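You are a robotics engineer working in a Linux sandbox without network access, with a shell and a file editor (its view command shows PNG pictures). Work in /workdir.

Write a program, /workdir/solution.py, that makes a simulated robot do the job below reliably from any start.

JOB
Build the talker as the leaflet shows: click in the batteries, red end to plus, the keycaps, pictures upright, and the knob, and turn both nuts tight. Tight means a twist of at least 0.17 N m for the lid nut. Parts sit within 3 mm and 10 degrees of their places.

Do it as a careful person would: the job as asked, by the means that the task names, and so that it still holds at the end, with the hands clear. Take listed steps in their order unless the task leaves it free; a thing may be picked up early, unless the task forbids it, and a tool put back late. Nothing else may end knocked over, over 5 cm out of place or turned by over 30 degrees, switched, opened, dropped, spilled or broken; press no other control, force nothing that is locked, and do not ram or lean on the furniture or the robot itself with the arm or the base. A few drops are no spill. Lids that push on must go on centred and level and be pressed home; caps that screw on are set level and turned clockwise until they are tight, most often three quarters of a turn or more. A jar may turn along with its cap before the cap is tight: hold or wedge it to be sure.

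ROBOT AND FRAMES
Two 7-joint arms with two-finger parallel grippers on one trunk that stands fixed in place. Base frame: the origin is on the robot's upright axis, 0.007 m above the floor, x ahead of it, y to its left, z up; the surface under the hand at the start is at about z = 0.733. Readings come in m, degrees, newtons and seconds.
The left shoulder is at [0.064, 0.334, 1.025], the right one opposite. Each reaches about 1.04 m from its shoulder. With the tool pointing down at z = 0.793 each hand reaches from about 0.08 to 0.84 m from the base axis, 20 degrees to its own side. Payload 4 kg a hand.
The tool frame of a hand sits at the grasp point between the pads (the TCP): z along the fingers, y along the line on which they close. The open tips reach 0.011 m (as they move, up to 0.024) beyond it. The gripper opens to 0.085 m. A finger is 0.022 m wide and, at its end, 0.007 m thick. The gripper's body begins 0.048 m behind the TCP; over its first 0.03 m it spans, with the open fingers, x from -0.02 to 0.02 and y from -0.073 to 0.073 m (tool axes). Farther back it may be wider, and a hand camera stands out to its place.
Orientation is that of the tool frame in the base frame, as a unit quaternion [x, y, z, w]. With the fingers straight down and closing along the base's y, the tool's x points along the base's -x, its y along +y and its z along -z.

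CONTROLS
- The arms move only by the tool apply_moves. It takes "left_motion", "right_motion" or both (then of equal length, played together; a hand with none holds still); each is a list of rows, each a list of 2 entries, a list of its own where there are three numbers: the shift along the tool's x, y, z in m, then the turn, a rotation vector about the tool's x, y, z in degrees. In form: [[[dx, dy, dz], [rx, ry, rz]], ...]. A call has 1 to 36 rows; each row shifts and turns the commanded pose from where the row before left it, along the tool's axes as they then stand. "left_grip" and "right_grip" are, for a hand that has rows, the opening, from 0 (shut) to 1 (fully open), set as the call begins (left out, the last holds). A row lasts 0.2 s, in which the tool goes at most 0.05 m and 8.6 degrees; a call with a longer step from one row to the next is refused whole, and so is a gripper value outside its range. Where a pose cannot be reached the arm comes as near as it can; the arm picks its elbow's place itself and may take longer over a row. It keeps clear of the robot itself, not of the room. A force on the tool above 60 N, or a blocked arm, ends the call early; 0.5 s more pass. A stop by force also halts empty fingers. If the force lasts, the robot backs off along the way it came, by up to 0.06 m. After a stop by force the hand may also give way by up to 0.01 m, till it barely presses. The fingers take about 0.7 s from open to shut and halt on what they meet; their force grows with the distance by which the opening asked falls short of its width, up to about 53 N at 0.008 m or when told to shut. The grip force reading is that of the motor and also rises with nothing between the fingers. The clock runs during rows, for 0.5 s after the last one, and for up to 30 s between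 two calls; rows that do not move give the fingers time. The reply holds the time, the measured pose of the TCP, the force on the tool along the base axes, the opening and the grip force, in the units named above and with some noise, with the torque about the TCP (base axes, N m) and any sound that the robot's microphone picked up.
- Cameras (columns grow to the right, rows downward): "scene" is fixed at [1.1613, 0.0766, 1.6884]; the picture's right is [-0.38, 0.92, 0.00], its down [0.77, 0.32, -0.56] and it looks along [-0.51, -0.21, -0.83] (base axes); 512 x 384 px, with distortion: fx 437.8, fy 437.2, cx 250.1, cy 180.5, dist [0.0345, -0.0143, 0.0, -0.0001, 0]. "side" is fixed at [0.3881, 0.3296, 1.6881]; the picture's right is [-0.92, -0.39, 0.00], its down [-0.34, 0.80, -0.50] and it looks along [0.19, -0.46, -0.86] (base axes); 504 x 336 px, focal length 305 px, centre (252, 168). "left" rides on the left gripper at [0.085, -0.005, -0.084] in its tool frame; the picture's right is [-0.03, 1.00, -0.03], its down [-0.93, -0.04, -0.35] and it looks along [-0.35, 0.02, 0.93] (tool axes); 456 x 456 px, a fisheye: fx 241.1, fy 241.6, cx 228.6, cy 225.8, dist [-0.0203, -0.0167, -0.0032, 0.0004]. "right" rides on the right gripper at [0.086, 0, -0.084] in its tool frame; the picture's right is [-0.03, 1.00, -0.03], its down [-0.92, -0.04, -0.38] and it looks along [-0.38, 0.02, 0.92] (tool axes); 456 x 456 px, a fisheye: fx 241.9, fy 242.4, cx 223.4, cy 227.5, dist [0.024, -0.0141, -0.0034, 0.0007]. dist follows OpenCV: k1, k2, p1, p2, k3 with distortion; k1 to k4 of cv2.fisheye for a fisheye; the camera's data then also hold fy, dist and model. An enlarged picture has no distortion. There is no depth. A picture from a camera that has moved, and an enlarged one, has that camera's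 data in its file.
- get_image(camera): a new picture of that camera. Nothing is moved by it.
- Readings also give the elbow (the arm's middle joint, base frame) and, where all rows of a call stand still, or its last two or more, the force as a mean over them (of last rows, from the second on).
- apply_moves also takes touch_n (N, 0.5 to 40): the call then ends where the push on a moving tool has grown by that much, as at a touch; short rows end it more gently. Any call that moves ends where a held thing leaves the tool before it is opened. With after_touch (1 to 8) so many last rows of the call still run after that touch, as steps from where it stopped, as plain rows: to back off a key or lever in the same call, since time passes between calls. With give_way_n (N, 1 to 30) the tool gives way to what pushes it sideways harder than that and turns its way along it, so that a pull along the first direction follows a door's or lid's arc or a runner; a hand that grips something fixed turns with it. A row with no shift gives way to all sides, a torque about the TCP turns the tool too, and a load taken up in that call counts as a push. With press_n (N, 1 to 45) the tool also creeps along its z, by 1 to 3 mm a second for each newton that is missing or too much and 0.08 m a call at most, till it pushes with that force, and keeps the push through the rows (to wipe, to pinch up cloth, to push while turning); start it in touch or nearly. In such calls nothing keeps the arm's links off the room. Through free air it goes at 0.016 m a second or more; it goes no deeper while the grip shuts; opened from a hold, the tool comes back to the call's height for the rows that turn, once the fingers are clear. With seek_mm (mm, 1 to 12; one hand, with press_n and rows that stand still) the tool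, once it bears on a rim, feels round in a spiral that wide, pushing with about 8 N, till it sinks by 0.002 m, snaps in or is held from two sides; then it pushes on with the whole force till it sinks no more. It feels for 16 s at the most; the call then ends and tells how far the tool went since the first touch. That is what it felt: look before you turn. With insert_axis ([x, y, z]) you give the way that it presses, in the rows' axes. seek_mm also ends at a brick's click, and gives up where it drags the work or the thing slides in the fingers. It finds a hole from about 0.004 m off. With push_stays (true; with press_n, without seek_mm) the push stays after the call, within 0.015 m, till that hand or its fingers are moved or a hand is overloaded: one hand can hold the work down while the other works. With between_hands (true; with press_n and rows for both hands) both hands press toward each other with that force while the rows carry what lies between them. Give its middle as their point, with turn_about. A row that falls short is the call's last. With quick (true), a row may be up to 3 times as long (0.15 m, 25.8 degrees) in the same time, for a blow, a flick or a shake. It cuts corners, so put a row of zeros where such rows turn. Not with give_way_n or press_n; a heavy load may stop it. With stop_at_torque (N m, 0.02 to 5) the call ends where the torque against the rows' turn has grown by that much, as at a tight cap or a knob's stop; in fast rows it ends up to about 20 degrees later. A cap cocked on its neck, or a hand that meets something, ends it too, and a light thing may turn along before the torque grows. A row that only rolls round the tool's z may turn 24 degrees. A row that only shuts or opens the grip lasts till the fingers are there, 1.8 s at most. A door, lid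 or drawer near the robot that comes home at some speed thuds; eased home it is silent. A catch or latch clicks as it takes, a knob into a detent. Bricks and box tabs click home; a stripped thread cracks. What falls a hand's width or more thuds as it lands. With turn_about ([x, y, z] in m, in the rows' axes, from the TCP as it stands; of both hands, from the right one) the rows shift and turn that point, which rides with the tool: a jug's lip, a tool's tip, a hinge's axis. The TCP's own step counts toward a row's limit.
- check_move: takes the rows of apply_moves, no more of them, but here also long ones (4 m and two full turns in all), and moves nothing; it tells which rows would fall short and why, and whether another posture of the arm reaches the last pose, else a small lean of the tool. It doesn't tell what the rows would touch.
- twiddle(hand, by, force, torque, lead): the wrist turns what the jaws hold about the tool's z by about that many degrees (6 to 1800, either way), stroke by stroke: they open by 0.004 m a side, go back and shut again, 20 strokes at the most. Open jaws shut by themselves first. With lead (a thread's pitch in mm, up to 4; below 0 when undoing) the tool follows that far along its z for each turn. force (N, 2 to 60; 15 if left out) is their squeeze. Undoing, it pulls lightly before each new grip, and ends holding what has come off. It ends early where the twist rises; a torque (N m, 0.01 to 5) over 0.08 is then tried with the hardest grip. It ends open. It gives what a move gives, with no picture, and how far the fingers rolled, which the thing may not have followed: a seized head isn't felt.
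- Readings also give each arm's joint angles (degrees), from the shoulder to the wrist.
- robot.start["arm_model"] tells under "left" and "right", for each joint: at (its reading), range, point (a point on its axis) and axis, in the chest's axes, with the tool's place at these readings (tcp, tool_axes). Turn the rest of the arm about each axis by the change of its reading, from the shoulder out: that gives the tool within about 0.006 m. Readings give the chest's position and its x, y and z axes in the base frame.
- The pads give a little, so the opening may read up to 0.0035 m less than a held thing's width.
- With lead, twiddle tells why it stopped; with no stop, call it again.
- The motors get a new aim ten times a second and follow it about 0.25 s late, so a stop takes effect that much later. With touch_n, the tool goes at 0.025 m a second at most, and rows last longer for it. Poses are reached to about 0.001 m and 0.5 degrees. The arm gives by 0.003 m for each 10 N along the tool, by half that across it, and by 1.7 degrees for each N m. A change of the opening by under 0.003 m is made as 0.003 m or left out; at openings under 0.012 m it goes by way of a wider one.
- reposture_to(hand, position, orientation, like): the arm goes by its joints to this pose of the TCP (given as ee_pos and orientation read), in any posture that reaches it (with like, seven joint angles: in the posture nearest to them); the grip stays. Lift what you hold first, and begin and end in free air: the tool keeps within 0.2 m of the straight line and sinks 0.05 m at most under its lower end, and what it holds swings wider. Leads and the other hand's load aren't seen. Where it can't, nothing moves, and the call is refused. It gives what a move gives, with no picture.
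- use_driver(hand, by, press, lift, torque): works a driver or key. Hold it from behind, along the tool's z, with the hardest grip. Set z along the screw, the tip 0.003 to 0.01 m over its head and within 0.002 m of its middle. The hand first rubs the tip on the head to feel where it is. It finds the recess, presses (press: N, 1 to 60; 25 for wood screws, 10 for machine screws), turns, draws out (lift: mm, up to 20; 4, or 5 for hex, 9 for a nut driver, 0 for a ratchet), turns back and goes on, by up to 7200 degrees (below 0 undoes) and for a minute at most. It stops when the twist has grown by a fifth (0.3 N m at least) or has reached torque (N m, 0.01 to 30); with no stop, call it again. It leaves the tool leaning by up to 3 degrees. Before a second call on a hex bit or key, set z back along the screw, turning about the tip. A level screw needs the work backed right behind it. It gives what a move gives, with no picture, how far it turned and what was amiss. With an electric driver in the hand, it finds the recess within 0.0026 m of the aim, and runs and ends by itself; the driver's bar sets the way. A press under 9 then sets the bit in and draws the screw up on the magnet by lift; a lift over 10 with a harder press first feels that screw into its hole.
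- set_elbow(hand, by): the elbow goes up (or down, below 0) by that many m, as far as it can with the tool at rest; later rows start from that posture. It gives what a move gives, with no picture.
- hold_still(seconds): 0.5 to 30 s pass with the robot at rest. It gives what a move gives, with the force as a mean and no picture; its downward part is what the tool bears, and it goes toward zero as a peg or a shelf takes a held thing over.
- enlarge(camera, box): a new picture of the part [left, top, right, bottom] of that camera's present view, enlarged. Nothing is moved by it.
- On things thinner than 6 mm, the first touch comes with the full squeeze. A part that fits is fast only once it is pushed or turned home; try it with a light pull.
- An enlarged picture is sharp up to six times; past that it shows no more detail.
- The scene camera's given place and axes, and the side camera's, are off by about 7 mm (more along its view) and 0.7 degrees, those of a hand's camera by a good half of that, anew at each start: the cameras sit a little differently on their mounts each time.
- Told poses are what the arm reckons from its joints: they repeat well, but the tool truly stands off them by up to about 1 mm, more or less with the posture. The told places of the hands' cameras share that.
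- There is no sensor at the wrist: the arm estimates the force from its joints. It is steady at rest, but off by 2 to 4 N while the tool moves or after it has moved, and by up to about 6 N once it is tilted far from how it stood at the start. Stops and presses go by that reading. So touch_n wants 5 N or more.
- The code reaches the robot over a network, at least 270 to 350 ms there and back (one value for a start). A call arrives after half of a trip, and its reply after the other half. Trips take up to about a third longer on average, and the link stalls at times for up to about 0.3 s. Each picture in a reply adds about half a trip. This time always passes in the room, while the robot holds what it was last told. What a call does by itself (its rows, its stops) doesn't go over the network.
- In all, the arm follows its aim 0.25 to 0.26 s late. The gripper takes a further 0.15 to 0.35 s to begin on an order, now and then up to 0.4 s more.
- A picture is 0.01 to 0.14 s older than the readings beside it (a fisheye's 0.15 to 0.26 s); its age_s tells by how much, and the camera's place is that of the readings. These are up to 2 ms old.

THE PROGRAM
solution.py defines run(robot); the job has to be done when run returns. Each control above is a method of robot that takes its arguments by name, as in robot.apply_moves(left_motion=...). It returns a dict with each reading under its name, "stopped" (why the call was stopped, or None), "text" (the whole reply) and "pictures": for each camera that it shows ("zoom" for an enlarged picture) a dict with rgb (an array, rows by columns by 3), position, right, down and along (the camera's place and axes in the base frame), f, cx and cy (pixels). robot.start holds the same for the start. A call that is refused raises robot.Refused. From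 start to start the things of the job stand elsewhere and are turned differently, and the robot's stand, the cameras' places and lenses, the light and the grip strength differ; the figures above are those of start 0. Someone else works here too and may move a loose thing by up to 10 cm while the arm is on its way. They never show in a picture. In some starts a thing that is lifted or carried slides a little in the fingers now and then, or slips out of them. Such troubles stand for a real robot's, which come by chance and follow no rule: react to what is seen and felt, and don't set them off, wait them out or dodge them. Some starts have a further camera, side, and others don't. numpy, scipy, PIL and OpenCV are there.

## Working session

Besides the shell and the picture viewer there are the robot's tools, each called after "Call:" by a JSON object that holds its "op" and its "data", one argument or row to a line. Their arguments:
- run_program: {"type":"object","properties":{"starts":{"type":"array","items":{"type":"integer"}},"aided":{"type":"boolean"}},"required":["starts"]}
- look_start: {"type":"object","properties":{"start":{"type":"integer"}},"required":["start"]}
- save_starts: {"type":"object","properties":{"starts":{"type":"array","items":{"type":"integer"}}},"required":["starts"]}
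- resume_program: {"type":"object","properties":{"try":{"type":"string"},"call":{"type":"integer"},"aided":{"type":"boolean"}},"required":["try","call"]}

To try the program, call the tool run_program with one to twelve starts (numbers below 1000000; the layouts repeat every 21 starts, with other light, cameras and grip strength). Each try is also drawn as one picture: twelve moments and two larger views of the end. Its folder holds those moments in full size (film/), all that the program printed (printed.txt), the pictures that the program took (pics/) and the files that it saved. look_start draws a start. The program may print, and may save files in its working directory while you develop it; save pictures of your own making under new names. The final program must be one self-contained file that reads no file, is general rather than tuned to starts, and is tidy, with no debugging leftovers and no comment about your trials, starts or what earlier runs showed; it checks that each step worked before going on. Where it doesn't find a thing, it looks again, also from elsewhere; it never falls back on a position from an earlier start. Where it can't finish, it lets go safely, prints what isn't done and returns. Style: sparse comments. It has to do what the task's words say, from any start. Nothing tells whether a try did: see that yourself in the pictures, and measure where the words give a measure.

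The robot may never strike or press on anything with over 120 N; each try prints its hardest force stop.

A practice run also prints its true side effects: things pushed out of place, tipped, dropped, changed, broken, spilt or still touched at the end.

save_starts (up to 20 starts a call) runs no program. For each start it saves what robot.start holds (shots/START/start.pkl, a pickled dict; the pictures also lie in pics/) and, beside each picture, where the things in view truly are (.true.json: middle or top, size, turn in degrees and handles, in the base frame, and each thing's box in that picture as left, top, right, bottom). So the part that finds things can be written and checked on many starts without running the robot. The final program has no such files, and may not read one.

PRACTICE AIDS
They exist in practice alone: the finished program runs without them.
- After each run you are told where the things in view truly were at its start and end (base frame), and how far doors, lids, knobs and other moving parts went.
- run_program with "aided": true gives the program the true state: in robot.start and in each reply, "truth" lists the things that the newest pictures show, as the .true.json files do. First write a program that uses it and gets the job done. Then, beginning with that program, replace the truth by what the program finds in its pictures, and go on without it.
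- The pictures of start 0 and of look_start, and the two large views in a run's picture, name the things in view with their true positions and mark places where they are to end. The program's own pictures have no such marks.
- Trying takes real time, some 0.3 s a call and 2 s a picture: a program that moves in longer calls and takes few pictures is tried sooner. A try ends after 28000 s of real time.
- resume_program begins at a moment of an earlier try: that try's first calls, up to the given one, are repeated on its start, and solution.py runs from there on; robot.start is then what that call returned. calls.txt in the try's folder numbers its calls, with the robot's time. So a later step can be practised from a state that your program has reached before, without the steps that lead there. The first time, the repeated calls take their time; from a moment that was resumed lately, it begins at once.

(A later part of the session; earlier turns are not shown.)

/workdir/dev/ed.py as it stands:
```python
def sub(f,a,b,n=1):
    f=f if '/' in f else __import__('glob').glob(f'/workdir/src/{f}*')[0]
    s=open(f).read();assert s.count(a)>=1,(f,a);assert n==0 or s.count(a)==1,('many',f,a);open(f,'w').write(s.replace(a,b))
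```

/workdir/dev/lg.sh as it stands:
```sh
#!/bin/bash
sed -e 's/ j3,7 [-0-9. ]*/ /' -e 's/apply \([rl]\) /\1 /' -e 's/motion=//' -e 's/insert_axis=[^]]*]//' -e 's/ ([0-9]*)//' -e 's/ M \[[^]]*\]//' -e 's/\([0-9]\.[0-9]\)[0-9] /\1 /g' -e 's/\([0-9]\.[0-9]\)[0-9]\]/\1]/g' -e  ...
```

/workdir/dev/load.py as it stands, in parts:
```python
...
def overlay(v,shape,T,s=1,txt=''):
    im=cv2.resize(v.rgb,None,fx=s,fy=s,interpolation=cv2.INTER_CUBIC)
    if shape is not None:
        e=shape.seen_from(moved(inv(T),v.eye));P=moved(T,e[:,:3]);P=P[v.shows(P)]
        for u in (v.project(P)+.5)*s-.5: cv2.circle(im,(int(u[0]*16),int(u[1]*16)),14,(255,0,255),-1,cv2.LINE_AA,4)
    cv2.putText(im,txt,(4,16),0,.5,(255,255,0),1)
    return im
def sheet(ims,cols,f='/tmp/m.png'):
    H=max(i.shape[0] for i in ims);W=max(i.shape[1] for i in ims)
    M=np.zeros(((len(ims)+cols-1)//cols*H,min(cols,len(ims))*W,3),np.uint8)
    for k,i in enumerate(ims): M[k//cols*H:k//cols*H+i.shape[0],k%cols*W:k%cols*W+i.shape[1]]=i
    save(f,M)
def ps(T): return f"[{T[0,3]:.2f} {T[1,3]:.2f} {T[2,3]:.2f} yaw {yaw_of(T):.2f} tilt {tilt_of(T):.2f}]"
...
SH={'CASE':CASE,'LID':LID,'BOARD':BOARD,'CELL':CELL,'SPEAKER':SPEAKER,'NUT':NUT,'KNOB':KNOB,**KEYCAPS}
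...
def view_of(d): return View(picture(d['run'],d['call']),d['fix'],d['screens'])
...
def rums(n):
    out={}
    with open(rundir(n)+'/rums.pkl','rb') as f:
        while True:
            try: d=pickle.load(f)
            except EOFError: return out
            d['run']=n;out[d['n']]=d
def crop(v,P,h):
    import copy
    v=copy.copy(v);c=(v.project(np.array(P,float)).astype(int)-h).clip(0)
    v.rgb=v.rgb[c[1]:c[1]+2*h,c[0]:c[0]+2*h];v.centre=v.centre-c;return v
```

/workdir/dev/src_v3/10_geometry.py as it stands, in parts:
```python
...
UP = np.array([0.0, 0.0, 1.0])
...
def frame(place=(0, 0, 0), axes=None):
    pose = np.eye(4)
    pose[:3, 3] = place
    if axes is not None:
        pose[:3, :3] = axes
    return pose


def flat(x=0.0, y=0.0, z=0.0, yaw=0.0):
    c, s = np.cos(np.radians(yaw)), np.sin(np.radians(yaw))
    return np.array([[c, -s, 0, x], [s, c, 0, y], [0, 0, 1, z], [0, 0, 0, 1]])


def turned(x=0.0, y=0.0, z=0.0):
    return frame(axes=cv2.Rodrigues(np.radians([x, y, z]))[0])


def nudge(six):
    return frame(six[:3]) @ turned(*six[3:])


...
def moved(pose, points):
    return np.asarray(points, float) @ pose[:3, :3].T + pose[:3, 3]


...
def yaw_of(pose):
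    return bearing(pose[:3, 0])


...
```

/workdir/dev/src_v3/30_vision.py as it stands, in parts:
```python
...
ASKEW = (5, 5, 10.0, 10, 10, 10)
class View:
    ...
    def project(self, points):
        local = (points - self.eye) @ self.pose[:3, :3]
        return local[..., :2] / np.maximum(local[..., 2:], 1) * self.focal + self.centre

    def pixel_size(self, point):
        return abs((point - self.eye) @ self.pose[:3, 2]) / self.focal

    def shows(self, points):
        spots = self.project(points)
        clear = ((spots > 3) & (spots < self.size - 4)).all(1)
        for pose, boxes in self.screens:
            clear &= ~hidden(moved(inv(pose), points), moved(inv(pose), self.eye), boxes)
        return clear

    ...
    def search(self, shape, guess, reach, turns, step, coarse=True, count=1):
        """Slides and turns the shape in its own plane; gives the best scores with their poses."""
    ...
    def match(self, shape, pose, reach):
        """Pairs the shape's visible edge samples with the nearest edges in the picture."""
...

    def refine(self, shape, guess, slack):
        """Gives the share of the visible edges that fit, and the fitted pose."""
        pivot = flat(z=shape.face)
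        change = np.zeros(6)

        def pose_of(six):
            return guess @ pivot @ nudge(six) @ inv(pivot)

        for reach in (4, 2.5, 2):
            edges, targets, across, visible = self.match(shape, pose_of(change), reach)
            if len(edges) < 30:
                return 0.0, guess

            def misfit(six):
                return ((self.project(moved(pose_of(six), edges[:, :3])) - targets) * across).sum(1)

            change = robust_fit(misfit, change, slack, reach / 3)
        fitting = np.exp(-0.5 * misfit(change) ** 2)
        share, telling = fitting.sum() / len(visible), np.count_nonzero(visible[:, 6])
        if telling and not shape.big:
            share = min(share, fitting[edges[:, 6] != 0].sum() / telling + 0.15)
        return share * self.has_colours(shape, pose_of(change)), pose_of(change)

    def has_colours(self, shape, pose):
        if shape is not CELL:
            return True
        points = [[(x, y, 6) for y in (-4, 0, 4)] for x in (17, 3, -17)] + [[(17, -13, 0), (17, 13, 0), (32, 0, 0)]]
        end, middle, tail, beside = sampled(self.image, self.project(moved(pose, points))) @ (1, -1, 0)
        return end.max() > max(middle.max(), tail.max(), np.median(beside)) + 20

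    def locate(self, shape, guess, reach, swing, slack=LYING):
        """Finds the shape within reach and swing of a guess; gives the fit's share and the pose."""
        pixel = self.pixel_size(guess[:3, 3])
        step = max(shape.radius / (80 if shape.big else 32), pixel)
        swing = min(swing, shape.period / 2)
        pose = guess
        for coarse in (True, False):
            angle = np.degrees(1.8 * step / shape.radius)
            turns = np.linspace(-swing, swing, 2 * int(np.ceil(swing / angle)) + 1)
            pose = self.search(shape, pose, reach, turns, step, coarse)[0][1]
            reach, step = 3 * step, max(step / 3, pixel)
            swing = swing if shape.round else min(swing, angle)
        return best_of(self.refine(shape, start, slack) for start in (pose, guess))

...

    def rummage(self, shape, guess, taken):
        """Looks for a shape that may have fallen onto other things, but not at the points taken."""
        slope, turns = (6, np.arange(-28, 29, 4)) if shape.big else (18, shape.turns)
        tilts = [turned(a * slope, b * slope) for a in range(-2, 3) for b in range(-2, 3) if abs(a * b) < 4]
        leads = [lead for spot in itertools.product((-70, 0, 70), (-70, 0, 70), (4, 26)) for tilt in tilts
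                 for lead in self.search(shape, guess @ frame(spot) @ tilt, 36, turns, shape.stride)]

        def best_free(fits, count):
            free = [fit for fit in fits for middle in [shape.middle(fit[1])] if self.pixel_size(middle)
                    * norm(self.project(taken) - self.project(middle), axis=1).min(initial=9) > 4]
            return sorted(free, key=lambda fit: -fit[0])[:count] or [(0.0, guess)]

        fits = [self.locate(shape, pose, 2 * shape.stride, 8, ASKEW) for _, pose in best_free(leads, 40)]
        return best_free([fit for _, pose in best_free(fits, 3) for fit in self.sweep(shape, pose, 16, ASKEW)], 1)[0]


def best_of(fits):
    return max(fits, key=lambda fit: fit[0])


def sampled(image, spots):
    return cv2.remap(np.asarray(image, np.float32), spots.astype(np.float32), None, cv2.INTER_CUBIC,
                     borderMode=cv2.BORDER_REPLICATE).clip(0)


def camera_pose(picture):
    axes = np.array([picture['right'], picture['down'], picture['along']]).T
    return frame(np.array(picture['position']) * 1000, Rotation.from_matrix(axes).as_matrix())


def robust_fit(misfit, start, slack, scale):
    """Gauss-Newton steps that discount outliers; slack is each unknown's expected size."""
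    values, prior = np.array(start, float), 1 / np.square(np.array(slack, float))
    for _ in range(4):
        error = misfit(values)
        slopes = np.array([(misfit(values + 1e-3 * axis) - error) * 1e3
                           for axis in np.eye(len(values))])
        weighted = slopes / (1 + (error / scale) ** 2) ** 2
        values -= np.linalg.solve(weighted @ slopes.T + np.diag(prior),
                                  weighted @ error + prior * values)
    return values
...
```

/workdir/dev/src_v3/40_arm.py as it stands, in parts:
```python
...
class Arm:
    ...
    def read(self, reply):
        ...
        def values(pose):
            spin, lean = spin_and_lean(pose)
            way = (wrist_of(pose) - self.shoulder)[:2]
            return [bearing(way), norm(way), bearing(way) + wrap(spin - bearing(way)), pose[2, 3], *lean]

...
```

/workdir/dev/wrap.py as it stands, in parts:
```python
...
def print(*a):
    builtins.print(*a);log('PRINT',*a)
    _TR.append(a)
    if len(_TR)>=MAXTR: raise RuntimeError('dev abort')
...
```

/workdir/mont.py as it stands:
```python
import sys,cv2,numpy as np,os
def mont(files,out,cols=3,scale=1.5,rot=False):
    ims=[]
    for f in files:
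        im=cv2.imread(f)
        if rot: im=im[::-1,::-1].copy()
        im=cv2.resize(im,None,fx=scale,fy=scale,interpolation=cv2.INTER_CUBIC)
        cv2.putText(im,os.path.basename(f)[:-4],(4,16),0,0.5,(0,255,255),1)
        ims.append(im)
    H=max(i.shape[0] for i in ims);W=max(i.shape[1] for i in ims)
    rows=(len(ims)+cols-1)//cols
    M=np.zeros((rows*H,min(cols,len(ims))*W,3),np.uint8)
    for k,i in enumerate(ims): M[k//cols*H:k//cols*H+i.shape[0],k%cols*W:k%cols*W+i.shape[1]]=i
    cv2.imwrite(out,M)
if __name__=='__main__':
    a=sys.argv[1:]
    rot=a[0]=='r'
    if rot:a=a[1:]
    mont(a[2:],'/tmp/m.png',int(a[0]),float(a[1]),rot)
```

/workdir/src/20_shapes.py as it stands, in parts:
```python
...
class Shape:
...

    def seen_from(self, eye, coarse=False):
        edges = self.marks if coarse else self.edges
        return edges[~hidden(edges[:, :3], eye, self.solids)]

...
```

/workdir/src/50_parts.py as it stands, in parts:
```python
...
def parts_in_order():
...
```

Call:
{"op": "run_program", "data": {
  "starts": [4,12],
  "aided": true
}}

```text
start 4: the program ran to its end; ended at 606 s after 125 calls; force stops 0; side effects: none; picture: runs/045_start4/film.png
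truly, at the start (base frame, m): talker case middle [0.722, -0.085, 0.767], turned -84.0 degrees; speaker middle [0.57, 0.204, 0.756], turned 50.0 degrees; switch board middle [0.877, -0.355, 0.755], turned 61.0 degrees; talker lid middle [0.765, 0.241, 0.765], turned -106.0 degrees; battery middle [0.562, -0.031, 0.753], turned -90.0 degrees; battery middle [0.856, -0.213, 0.753], turned 120.0 degrees; more keycap middle [0.707, -0.26, 0.754], turned -177.0 degrees; drink keycap middle [0.773, -0.233, 0.754], turned 155.0 degrees; eat keycap middle [0.801, 0.433, 0.754], turned 25.0 degrees; yes keycap middle [0.703, -0.346, 0.754], turned -38.0 degrees; no keycap middle [0.588, -0.37, 0.754], turned -16.0 degrees; help keycap middle [0.742, -0.439, 0.754], turned 107.0 degrees; lid nut middle [0.596, 0.111, 0.752], turned -8.0 degrees; lid nut middle [0.727, -0.54, 0.752], turned -105.0 degrees; volume knob middle [0.554, 0.292, 0.754], turned -71.0 degrees; battery rest middle [0.605, -0.273, 0.75], turned -80.0 degrees
truly, at the end (base frame, m): 
speaker toppled 0 True 0 [([0.743, 0.114, 0.756], 137.0, 0)]
speaker stood up [([0.743, 0.114, 0.756], 137.0, 0)]
TROUBLE the more keycap is not where it was expected [([0.769, -0.331, 0.754], -178.0, 0)]
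knob toppled 0 True 180 [([0.694, 0.116, 0.759], -30.0, 90)]
knob stood up [([0.708, 0.093, 0.76], -38.0, 140)]
nut toppled 0 False 0 [([0.596, 0.111, 0.752], -8.0, 0), ([0.727, -0.54, 0.752], -105.0, 0)]
TROUBLE the nut has toppled over [([0.596, 0.111, 0.752], -8.0, 0), ([0.727, -0.54, 0.752], -105.0, 0)]
The talker is built.

start 12: the program ran to its end; ended at 562 s after 145 calls; force stops 0; side effects: none; picture: runs/045_start12/film.png
truly, at the start (base frame, m): talker case middle [0.691, -0.031, 0.76], turned -100.0 degrees; speaker middle [0.657, -0.293, 0.749], turned -24.0 degrees; switch board middle [0.924, -0.343, 0.748], turned 161.0 degrees; talker lid middle [0.716, 0.286, 0.758], turned -88.0 degrees; battery middle [0.783, -0.195, 0.746], turned 56.0 degrees; battery middle [0.592, -0.402, 0.746], turned 97.0 degrees; more keycap middle [0.511, 0.317, 0.747], turned 84.0 degrees; drink keycap middle [0.522, -0.178, 0.747], turned 12.0 degrees; eat keycap middle [0.561, 0.024, 0.747], turned -94.0 degrees; yes keycap middle [0.563, -0.33, 0.747], turned 152.0 degrees; no keycap middle [0.562, 0.159, 0.747], turned 80.0 degrees; help keycap middle [0.535, -0.053, 0.747], turned -153.0 degrees; lid nut middle [0.722, -0.24, 0.745], turned -115.0 degrees; lid nut middle [0.758, -0.476, 0.745], turned -84.0 degrees; volume knob middle [0.693, 0.432, 0.747], turned 115.0 degrees; battery rest middle [0.617, -0.201, 0.743], turned -71.0 degrees
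truly, at the end (base frame, m): talker case middle [0.691, -0.031, 0.76], turned -100.0 degrees; speaker middle [0.775, -0.354, 0.749], turned -178.0 degrees; switch board middle [0.924, -0.343, 0.748], turned 161.0 degrees; talker lid middle [0.716, 0.286, 0.758], turned -88.0 degrees; battery middle [0.783, -0.195, 0.746], turned 56.0 degrees; battery middle [0.592, -0.402, 0.746], turned 97.0 degrees; more keycap middle [0.494, 0.386, 0.747], turned 83.0 degrees; drink keycap middle [0.522, -0.178, 0.747], turned 12.0 degrees; eat keycap middle [0.561, 0.024, 0.747], turned -94.0 degrees; yes keycap middle [0.563, -0.33, 0.747], turned 152.0 degrees; no keycap middle [0.562, 0.159, 0.747], turned 80.0 degrees; help keycap middle [0.535, -0.053, 0.747], turned -153.0 degrees; lid nut middle [0.758, -0.303, 0.751], turned -172.0 degrees; lid nut middle [0.758, -0.476, 0.745], turned -84.0 degrees; volume knob middle [0.844, -0.081, 0.752], turned -157.0 degrees; battery rest middle [0.617, -0.201, 0.743], turned -71.0 degrees
speaker toppled 0 True 0 [([0.775, -0.354, 0.749], -178.0, 0)]
speaker stood up [([0.775, -0.354, 0.749], -178.0, 0)]
TROUBLE the more keycap is not where it was expected [([0.494, 0.386, 0.747], 83.0, 0)]
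knob toppled 0 False 0 [([0.844, -0.081, 0.752], -157.0, 90)]
TROUBLE the knob has toppled over [([0.844, -0.081, 0.752], -157.0, 90)]
nut toppled 0 True 90 [([0.758, -0.303, 0.751], -172.0, 90), ([0.758, -0.476, 0.745], -84.0, 0)]
TROUBLE the fingers missed the nut [([0.758, -0.303, 0.751], -172.0, 90), ([0.758, -0.476, 0.745], -84.0, 0)]
The talker is built.
```

```bash
cd /workdir; for s in 4 12; do echo == $s; bash dev/lg.sh 045 $s | awk '/## take [a-z]* knob/{f=1} f' | grep "rum\|##\|PRINT\|touch_n\|grip=0.0" | sed -e 's/guess \[[^]]*\]//' -e 's/ F \[[^]]*\]//'| cut -c1-110 | head -46; done; python3 mont.py 4 0.75 $(ls runs/045_start4/rum*T90* | head -8) $(ls runs/045_start12/rum*T90* | head -4)
```

```text
== 4
## take left knob spin270 tilt-29 w25.5 call 75
79 329.3 l touch_n=8 2 [560.2 290.8 775.8 y-9.8 t29.0] w 38.0 0.0 
80 330.9 l 1 grip=0.0 [560.0 290.8 776.4 y-9.8 t28.9] w 26.0 22.2 
83 339.9 l touch_n=8 2 [680.2 99.8 767.8 y59.8 t56.0] w 26.0 21.8 {STOP2} 
## examine knob call 85
 rum24 KNOB q=0.4 [696.8 119.1 734.5 y162.9 t18.3]  truth [694. 116. 759.] -30.0 90 4s
 rum25 T180_1 q=0.6 [592.1 107.2 741.9 y140.6 t26.2]  truth [694. 116. 759.] -30.0 90 3s
 rum26 T90_1 q=0.8 [689.4 17.1 778.0 y-83.5 t21.8]  truth [694. 116. 759.] -30.0 90 13s
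 rum27 KNOB q=0.4 [685.9 131.2 751.3 y160.6 t40.6]  truth [694. 116. 759.] -30.0 90 4s
 rum28 T180_1 q=0.5 [693.4 122.8 749.0 y148.2 t9.1]  truth [694. 116. 759.] -30.0 90 3s
 rum29 T90_1 q=0.7 [687.0 119.8 756.4 y60.8 t33.3]  truth [694. 116. 759.] -30.0 90 13s
 rum30 KNOB q=0.5 [766.0 37.6 775.1 y160.5 t2.1]  truth [694. 116. 759.] -30.0 90 4s
 rum31 T180_1 q=0.6 [589.4 108.5 741.2 y142.7 t31.5]  truth [694. 116. 759.] -30.0 90 3s
 rum32 T90_1 q=0.8 [769.6 35.3 774.6 y92.8 t49.5]  truth [694. 116. 759.] -30.0 90 14s
PRINT knob toppled 0 True 180 [([0.694 0.116 0.759] -30.0 90)]
## examine knob call 91
 rum33 KNOB q=0.4 [699.2 117.2 749.1 y135.5 t38.4]  truth [694. 116. 759.] -30.0 90 4s
 rum34 T180_1 q=0.6 [594.6 114.5 736.8 y151.9 t17.5]  truth [596. 111. 752.] -8.0 0 3s
 rum35 T90_1 q=0.8 [694.6 114.6 756.9 y59.3 t17.6]  truth [596. 111. 752.] -8.0 0 13s
 rum36 KNOB q=0.4 [661.1 121.7 781.0 y143.4 t17.5]  truth [694. 116. 759.] -30.0 90 4s
 rum37 T180_1 q=0.6 [593.4 117.4 758.3 y159.4 t29.5]  truth [596. 111. 752.] -8.0 0 3s
 rum38 T90_1 q=0.7 [695.8 114.9 751.3 y-119.6 t17.4]  truth [596. 111. 752.] -8.0 0 13s
## tip knob call 96
## take left knob spin0 tilt0 w25.5 call 96
99 476.4 l touch_n=8 2 [692.9 116.6 776.9 y59.5 t0.1] w 38.0 0.0 
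100 477.9 l 1 grip=0.0 [692.9 116.7 777.6 y59.5 t0.1] w 26.0 22.0 
103 484.7 l touch_n=8 1 [700.0 80.5 772.7 y59.1 t50.0] w 26.0 22.2 {STOP1} 
## examine knob call 105
 rum39 KNOB q=0.7 [706.4 94.9 749.9 y48.2 t11.9]  truth [708. 93. 760.] -38.0 140 4s
 rum40 T180_1 q=0.7 [770.8 3.2 770.8 y57.8 t18.4]  truth [708. 93. 760.] -38.0 140 3s
 rum41 T90_1 q=0.7 [766.6 -1.0 727.8 y105.5 t45.7]  truth [708. 93. 760.] -38.0 140 12s
 rum42 KNOB q=0.7 [711.1 91.1 749.5 y48.7 t14.5]  truth [708. 93. 760.] -38.0 140 4s
 rum43 T180_1 q=0.8 [711.7 90.6 741.2 y57.0 t13.2]  truth [708. 93. 760.] -38.0 140 3s
 rum44 T90_1 q=0.8 [733.5 189.5 759.8 y-15.5 t23.4]  truth [708. 93. 760.] -38.0 140 12s
PRINT knob stood up [([0.708 0.093 0.7] -38.0 140)]
## take left nut spin270 tilt-29 w24 call 109
112 540.8 l touch_n=8 2 [595.0 104.6 774.5 y-96.6 t28.9] w 35.6 0.0 
113 542.3 l 1 grip=0.0 [595.0 104.6 775.0 y-96.6 t28.9] w 23.6 22.2 
116 551.5 l touch_n=8 2 [860.0 -21.7 767.6 y15.9 t56.1] w 23.6 21.4 {STOP2} 
## examine nut call 118
 rum46 NUT q=0.4 [988.5 -73.8 746.4 y112.9 t38.3]  truth [596. 111. 752.] -8.0 0 4s
 rum47 T90_1 q=0.9 [805.9 -107.2 761.3 y-174.4 t7.5]  truth [1049. 22. 879.] -94.0 0 13s
PRINT nut toppled 0 False 0 [([0.596 0.111 0.752] -8.0 0) ([0.727 -0.54 0.752] -105.0 0)]
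## examine nut call 121
 rum48 NUT q=0.4 [990.7 -75.1 742.5 y111.6 t37.2]  truth [596. 111. 752.] -8.0 0 4s
 rum49 T90_1 q=0.9 [778.6 -32.4 745.3 y-173.8 t21.5]  truth [1049. 22. 879.] -94.0 0 13s
== 12
## take left knob spin90 tilt-29 w25.5 call 106
109 362.7 l touch_n=8 2 [693.5 425.1 769.2 y-95.0 t28.9] w 37.7 0.1 
110 364.4 l 1 grip=0.0 [693.7 425.1 769.6 y-95.0 t28.9] w 25.5 61.0 
113 373.2 l touch_n=8 2 [839.5 -60.6 761.7 y-66.9 t56.3] w 25.5 60.5 {STOP2} 
## examine knob call 115
 rum24 KNOB q=0.4 [842.3 -94.1 762.7 y-157.3 t46.6]  truth [844. -81. 752.] -157.0 90 4s
 rum25 T180_1 q=0.5 [835.2 -79.6 762.0 y-160.4 t16.9]  truth [844. -81. 752.] -157.0 90 3s
 rum26 T90_1 q=0.9 [835.4 -83.1 746.0 y-67.2 t37.7]  truth [844. -81. 752.] -157.0 90 14s
PRINT knob toppled 0 False 0 [([0.844 -0.081 0.752] -157.0 90)]
## examine knob call 118
 rum27 KNOB q=0.4 [848.6 -78.3 762.0 y-149.3 t42.4]  truth [844. -81. 752.] -157.0 90 5s
 rum28 T180_1 q=0.5 [841.7 -77.8 746.4 y-156.7 t2.7]  truth [844. -81. 752.] -157.0 90 3s
 rum29 T90_1 q=0.8 [848.5 -77.7 744.0 y-67.4 t30.7]  truth [844. -81. 752.] -157.0 90 13s
PRINT TROUBLE the knob has toppled over [([0.844 -0.081 0.752] -157.0 90)]
## clear_hands call 120
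## take right nut spin0 tilt-29 w24 call 120
123 437.6 r touch_n=8 2 [721.4 -244.0 767.5 y-94.1 t29.1] w 36.4 0.1 
124 439.3 r 1 grip=0.0 [721.5 -244.1 768.0 y-94.1 t29.1] w 23.5 60.6 
127 447.3 r touch_n=8 2 [760.4 -279.5 761.3 y-75.9 t56.2] w 23.5 60.4 {STOP2} 
## examine nut call 129
 rum31 NUT q=0.4 [761.8 -303.9 741.7 y-69.6 t35.4]  truth [ 758. -303. 751.] -172.0 90 4s
 rum32 T90_1 q=0.9 [682.0 -412.8 738.4 y-93.3 t24.3]  truth [ 758. -303. 751.] -172.0 90 13s
 rum33 NUT q=0.4 [752.9 -305.7 732.6 y-89.4 t36.3]  truth [ 758. -303. 751.] -172.0 90 4s
 rum34 T90_1 q=0.9 [698.0 -402.1 736.3 y-103.2 t22.0]  truth [ 758. -303. 751.] -172.0 90 13s
 rum35 NUT q=0.4 [859.2 -294.1 754.2 y-69.6 t14.6]  truth [ 758. -303. 751.] -172.0 90 3s
 rum36 T90_1 q=0.8 [756.4 -302.1 741.4 y98.1 t3.6]  truth [ 758. -303. 751.] -172.0 90 12s
 rum37 NUT q=0.4 [757.7 -224.9 744.6 y-74.7 t20.5]  truth [ 758. -303. 751.] -172.0 90 4s
 rum38 T90_1 q=0.8 [760.2 -303.2 743.9 y98.8 t17.9]  truth [ 758. -303. 751.] -172.0 90 12s
PRINT nut toppled 0 True 90 [([0.758 -0.303 0.751] -172.0 90) ([0.758 -0.476 0.745] -84.0 0)]
## take right nut spin0 tilt0 w24 call 138
142 554.5 r touch_n=8 2 [716.1 -351.0 896.3 y76.7 t0.2] w 36.7 0.0 
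143 556.2 r 1 grip=0.0 [716.1 -350.8 896.7 y76.7 t0.3] w 0.0 48.2 
PRINT TROUBLE the fingers missed the nut [([0.758 -0.303 0.751] -172.0 90) ([0.758 -0.476 0.745] -84.0 0)]
## clear_hands call 143
PRINT The talker is built.
```

View /tmp/m.png

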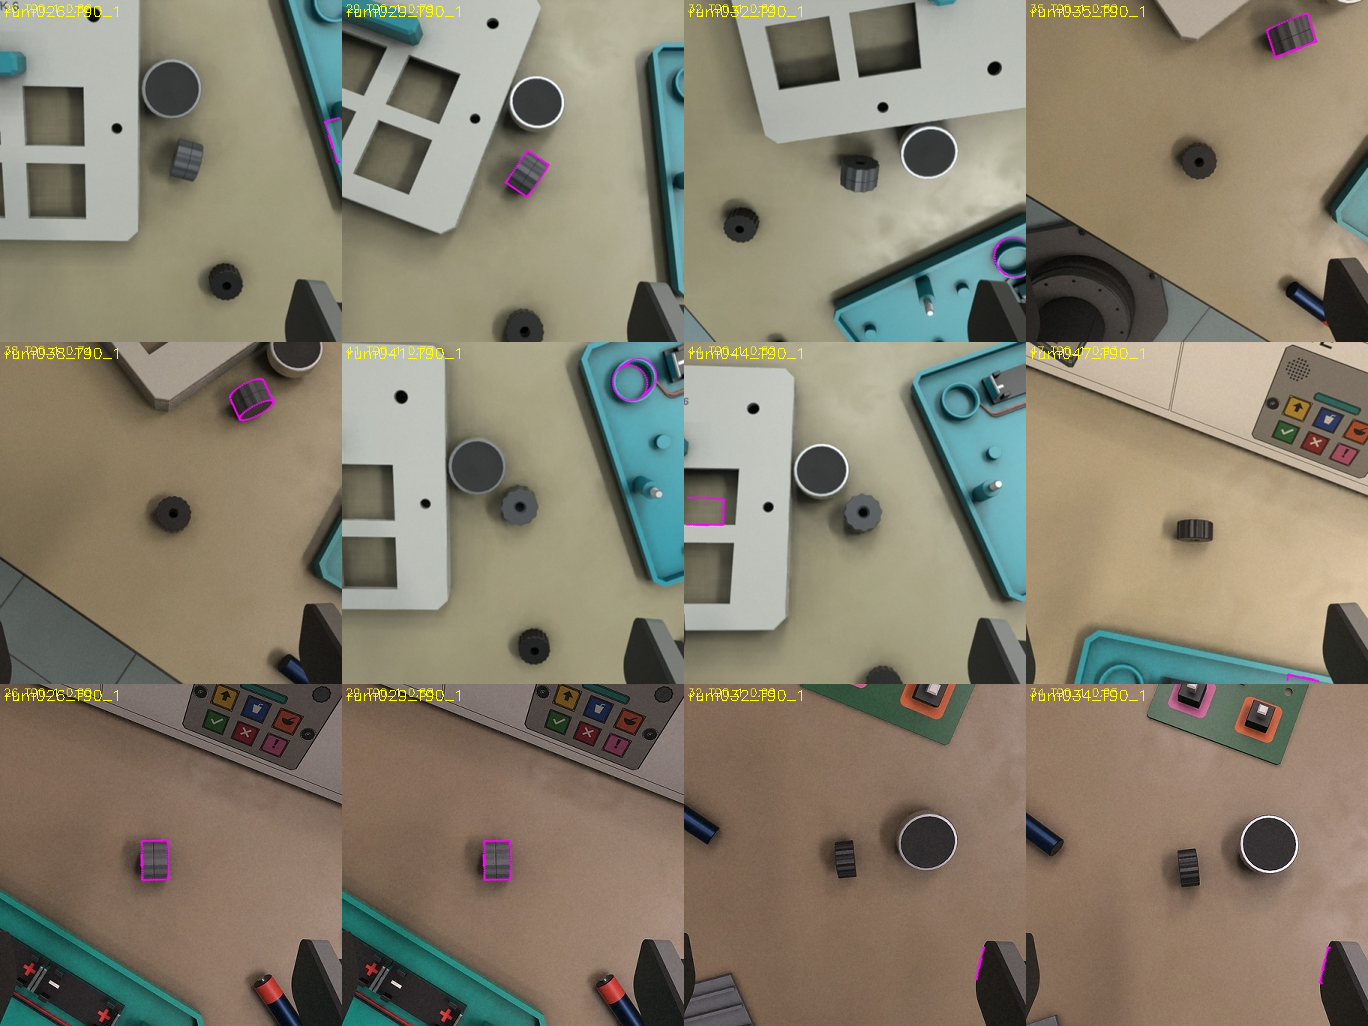

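```bash
cd /workdir/dev && python3 - <<'E'
from ed import sub
f='/workdir/src/30_vision.py';s=open(f).read()
a=s.index('    def refine');b=s.index('    def has_colours');s=s[:a]+s[b:]
a=s.index('    def rummage');b=s.index('def best_of')
s=s[:a]+'''    def rummage(self, shape, guess, taken):
        """Likely poses of a shape that may have fallen onto other things, but not at the points taken."""
        slope, turns = (6, np.arange(-28, 29, 4)) if shape.big else (18, shape.turns)
        tilts = [turned(a * slope, b * slope) for a in range(-2, 3) for b in range(-2, 3) if abs(a) + abs(b) < 3]
        leads = [lead for spot in itertools.product((-70, 0, 70), (-70, 0, 70), (2, 26)) for tilt in tilts
                 for lead in self.search(shape, guess @ frame(spot) @ tilt, 36, turns, shape.stride)]

        def best_free(fits, count, alike):
            spots, chosen = [*self.project(taken)] * alike, []
            for _, pose in sorted(fits, key=lambda fit: -fit[0]):
                spot, near = self.project(shape.middle(pose)), 4 / self.pixel_size(pose[:3, 3])
                if (len(chosen) < count and sum(norm(spot - other) < near for other in spots) < alike
                        and self.shows(moved(pose, shape.tops)).mean() > 0.7):
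                    spots.append(spot)
                    chosen.append(pose)
            return chosen

        return best_free([self.locate(shape, pose, 2 * shape.stride, 8, ASKEW)
                          for pose in best_free(leads, 40, 8)], 6, 2)

    def cross_check(self, others, shape, lead, heights):
        """Moves a lead along the line of sight to where the other views see it too, and fits it to all."""
        middle = shape.middle(lead)
        ray = self.eye - middle

        def support(pose):
            matches = [view.match(shape, pose, 2.5) for view in others]
            return sum(len(found) / (len(visible) + 20) for found, _, _, visible in matches)

        pose = max((frame(ray * (z - middle[2]) / ray[2]) @ lead for z in heights), key=support)
        for _ in range(3):
            share, pose = refine([self, *others], shape, pose, ASKEW)
        return share, pose


def refine(views, shape, guess, slack):
    """Gives the share of the visible edges that fit, and the fitted pose."""
    pivot = flat(z=shape.face)
    change = np.zeros(6)

    def pose_of(six):
        return guess @ pivot @ nudge(six) @ inv(pivot)

    def misfit(six):
        pose = pose_of(six)
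        return np.concatenate([((view.project(moved(pose, edges[:, :3])) - targets) * across).sum(1)
                               for view, (edges, targets, across, _) in zip(views, matches)])

    for reach in (4, 2.5, 2):
        matches = [view.match(shape, pose_of(change), reach) for view in views]
        found, _, _, visible = map(np.vstack, zip(*matches))
        if len(found) < 30 * len(views):
            return 0.0, guess
        change = robust_fit(misfit, change, slack, reach / 3)
    fitting = np.exp(-0.5 * misfit(change) ** 2)
    share, telling = fitting.sum() / len(visible), np.count_nonzero(visible[:, 6])
    if telling and not shape.big:
        share = min(share, fitting[found[:, 6] != 0].sum() / telling + 0.15)
    return share * views[0].has_colours(shape, pose_of(change)), pose_of(change)


'''+s[b:]
s=s.replace('self.refine(shape, start, slack)','refine([self], shape, start, slack)')
open(f,'w').write(s)
sub('30','''def best_of(fits):''','''def find_fallen(views, shape, guess, taken):
    """The best fit to all views of a shape that lies near the guess, or higher, and may lean."""
    fits, heights = [(0.0, guess)], shape.middle(guess)[2] + np.arange(0, 56, 3)
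    for view in views[:2]:
        for lead in view.rummage(shape, guess, taken):
            starts = [lead, shape.laid_flat(lead), shape.laid_flat(lead) @ flat(yaw=180)]
            fits += [view.cross_check([other for other in views if other is not view], shape, start, heights)
                     for start in starts[:2 if shape.round or shape.big else 3]]
    return best_of((share * (norm(taken - shape.middle(pose), axis=1) > 9).all(), pose) for share, pose in fits)


def best_of(fits):''')
sub('20','''    def seen_from(self, eye, coarse=False):
        edges = self.marks if''','''    def laid_flat(self, pose):
        return flat(*self.middle(pose) - self.face * UP, yaw_of(pose))

    def seen_from(self, eye, coarse=False):
        edges = self.marks if''')
E
cat > t15.py <<'E'
from load import *
import sys
parts={}
for p in parts_in_order(): parts[p.shape]=p
ims=[]
for run in sys.argv[1:]:
    run,_,only=run.partition(':')
    groups=[]
    for d in rums(run).values():
        if d['shape'] not in SH: continue
        if groups and np.allclose(groups[-1][0]['guess'],d['guess']) and d['call']-groups[-1][-1]['call']==1: groups[-1].append(d)
        else: groups.append([d])
    for g in groups:
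        d=g[0]
        if only and str(d['n']) not in only.split(','): continue
        if len(g)<2: continue
        views=[view_of(x) for x in g[:3]];t=time.time();p=parts[SH[d['shape']]]
        r=[(*find_fallen(views,s,d['guess'],d['taken']),s) for s in p.forms]
        q,T,s=best_of(r)
        print(run,d['n'],d['shape'],len(views),[f'{x[0]:.2f}' for x in r],ps(T),'table',d['guess'][2,3].round(1),f'{time.time()-t:.0f}s',flush=True)
        ims.append(overlay(crop(views[1],T[:3,3],200 if s.big else 60),s,T,.54 if s.big else 1.8,f"{run} {d['n']} {q:.2f}"))
sheet(ims,6,f'/tmp/m{os.environ.get("K","")}.png')
E
(K=1 python3 t15.py 45/4 45/12 44/2:14,22,34 44/3:21 > /tmp/o1 &  K=2 python3 t15.py 44/1:40,56 44/0 44/5 38/11:88 38/6 38/12 38/14 38/15 38/17 38/19 > /tmp/o2 2>&1; wait); cat /tmp/o1 /tmp/o2 | tail -40
```

```text
45/4 10 SPEAKER 2 ['0.96', '0.53', '0.90'] [742.46 113.65 745.70 yaw -137.21 tilt 1.79] table 745.4 54s
45/4 16 SPEAKER 2 ['0.95', '0.53', '0.90'] [742.53 113.63 745.25 yaw -99.35 tilt 1.79] table 745.4 62s
45/4 24 KNOB 3 ['0.30', '0.34', '0.69'] [695.00 115.06 745.81 yaw 60.67 tilt 3.99] table 745.4 28s
45/4 33 KNOB 2 ['0.35', '0.39', '0.72'] [696.33 116.38 747.18 yaw -118.61 tilt 8.44] table 745.4 25s
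45/4 39 KNOB 2 ['0.71', '0.74', '0.59'] [707.75 92.79 746.17 yaw 67.32 tilt 0.64] table 745.4 25s
45/4 46 NUT 2 ['0.40', '0.75'] [881.42 -21.29 753.96 yaw -163.65 tilt 36.04] table 745.4 20s
45/12 10 SPEAKER 2 ['0.86', '0.49', '0.73'] [774.58 -352.98 738.97 yaw -172.03 tilt 0.78] table 738.6 55s
45/12 16 SPEAKER 2 ['0.88', '0.52', '0.80'] [774.34 -353.34 738.80 yaw -154.71 tilt 0.58] table 738.6 54s
45/12 24 KNOB 2 ['0.44', '0.59', '0.88'] [841.75 -80.49 743.01 yaw -67.33 tilt 4.28] table 738.6 25s
45/12 31 NUT 3 ['0.30', '0.73'] [757.72 -302.49 739.66 yaw 98.12 tilt 1.09] table 738.6 23s
44/2 14 CELL 2 ['0.62'] [638.64 -139.42 752.85 yaw 11.30 tilt 9.29] table 747.0 15s
44/2 22 CELL 2 ['0.61'] [681.75 -329.38 746.40 yaw 29.27 tilt 13.53] table 747.0 15s
44/2 34 SPEAKER 3 ['0.40', '0.76', '0.44'] [800.44 -164.11 740.87 yaw 51.83 tilt 0.56] table 739.9 58s
44/3 21 SPEAKER 3 ['0.33', '0.76', '0.49'] [814.83 -72.69 733.17 yaw 69.65 tilt 2.74] table 731.2 57s
44/1 40 eat 2 ['0.79', '0.52', '0.78'] [697.76 -196.25 750.26 yaw -126.89 tilt 1.11] table 748.1 71s
44/1 56 help 3 ['0.39', '0.83', '0.54'] [724.74 -130.42 748.79 yaw 23.96 tilt 0.51] table 748.1 78s
44/0 32 eat 2 ['0.67', '0.54', '0.56'] [645.65 81.84 734.48 yaw -128.57 tilt 2.52] table 732.8 70s
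44/0 43 no 2 ['0.81', '0.63', '0.56'] [558.51 -115.23 733.71 yaw -54.33 tilt 0.34] table 732.8 70s
44/0 49 help 2 ['0.85', '0.58', '0.60'] [580.65 253.67 732.77 yaw 83.06 tilt 1.87] table 732.8 67s
44/0 52 help 2 ['0.82', '0.61', '0.69'] [612.14 130.70 734.45 yaw 28.46 tilt 1.46] table 732.8 70s
44/5 25 BOARD 2 ['0.79'] [810.00 -275.47 736.31 yaw -58.07 tilt 0.35] table 736.0 33s
38/11 88 NUT 3 ['0.75', '0.48'] [603.52 33.00 774.89 yaw -122.88 tilt 1.75] table 742.2 21s
38/6 43 help 2 ['0.78', '0.64', '0.55'] [608.32 210.58 738.00 yaw 52.55 tilt 1.49] table 737.8 69s
Traceback (most recent call last):
  File "/workdir/dev/t15.py", line 9, in <module>
    for d in rums(run).values():
             ~~~~^^^^^
  File "/workdir/dev/load.py", line 54, in rums
    with open(rundir(n)+'/rums.pkl','rb') as f:
         ~~~~^^^^^^^^^^^^^^^^^^^^^^^^^^^^
FileNotFoundError: [Errno 2] No such file or directory: '/workdir/runs/038_start12/rums.pkl'
```

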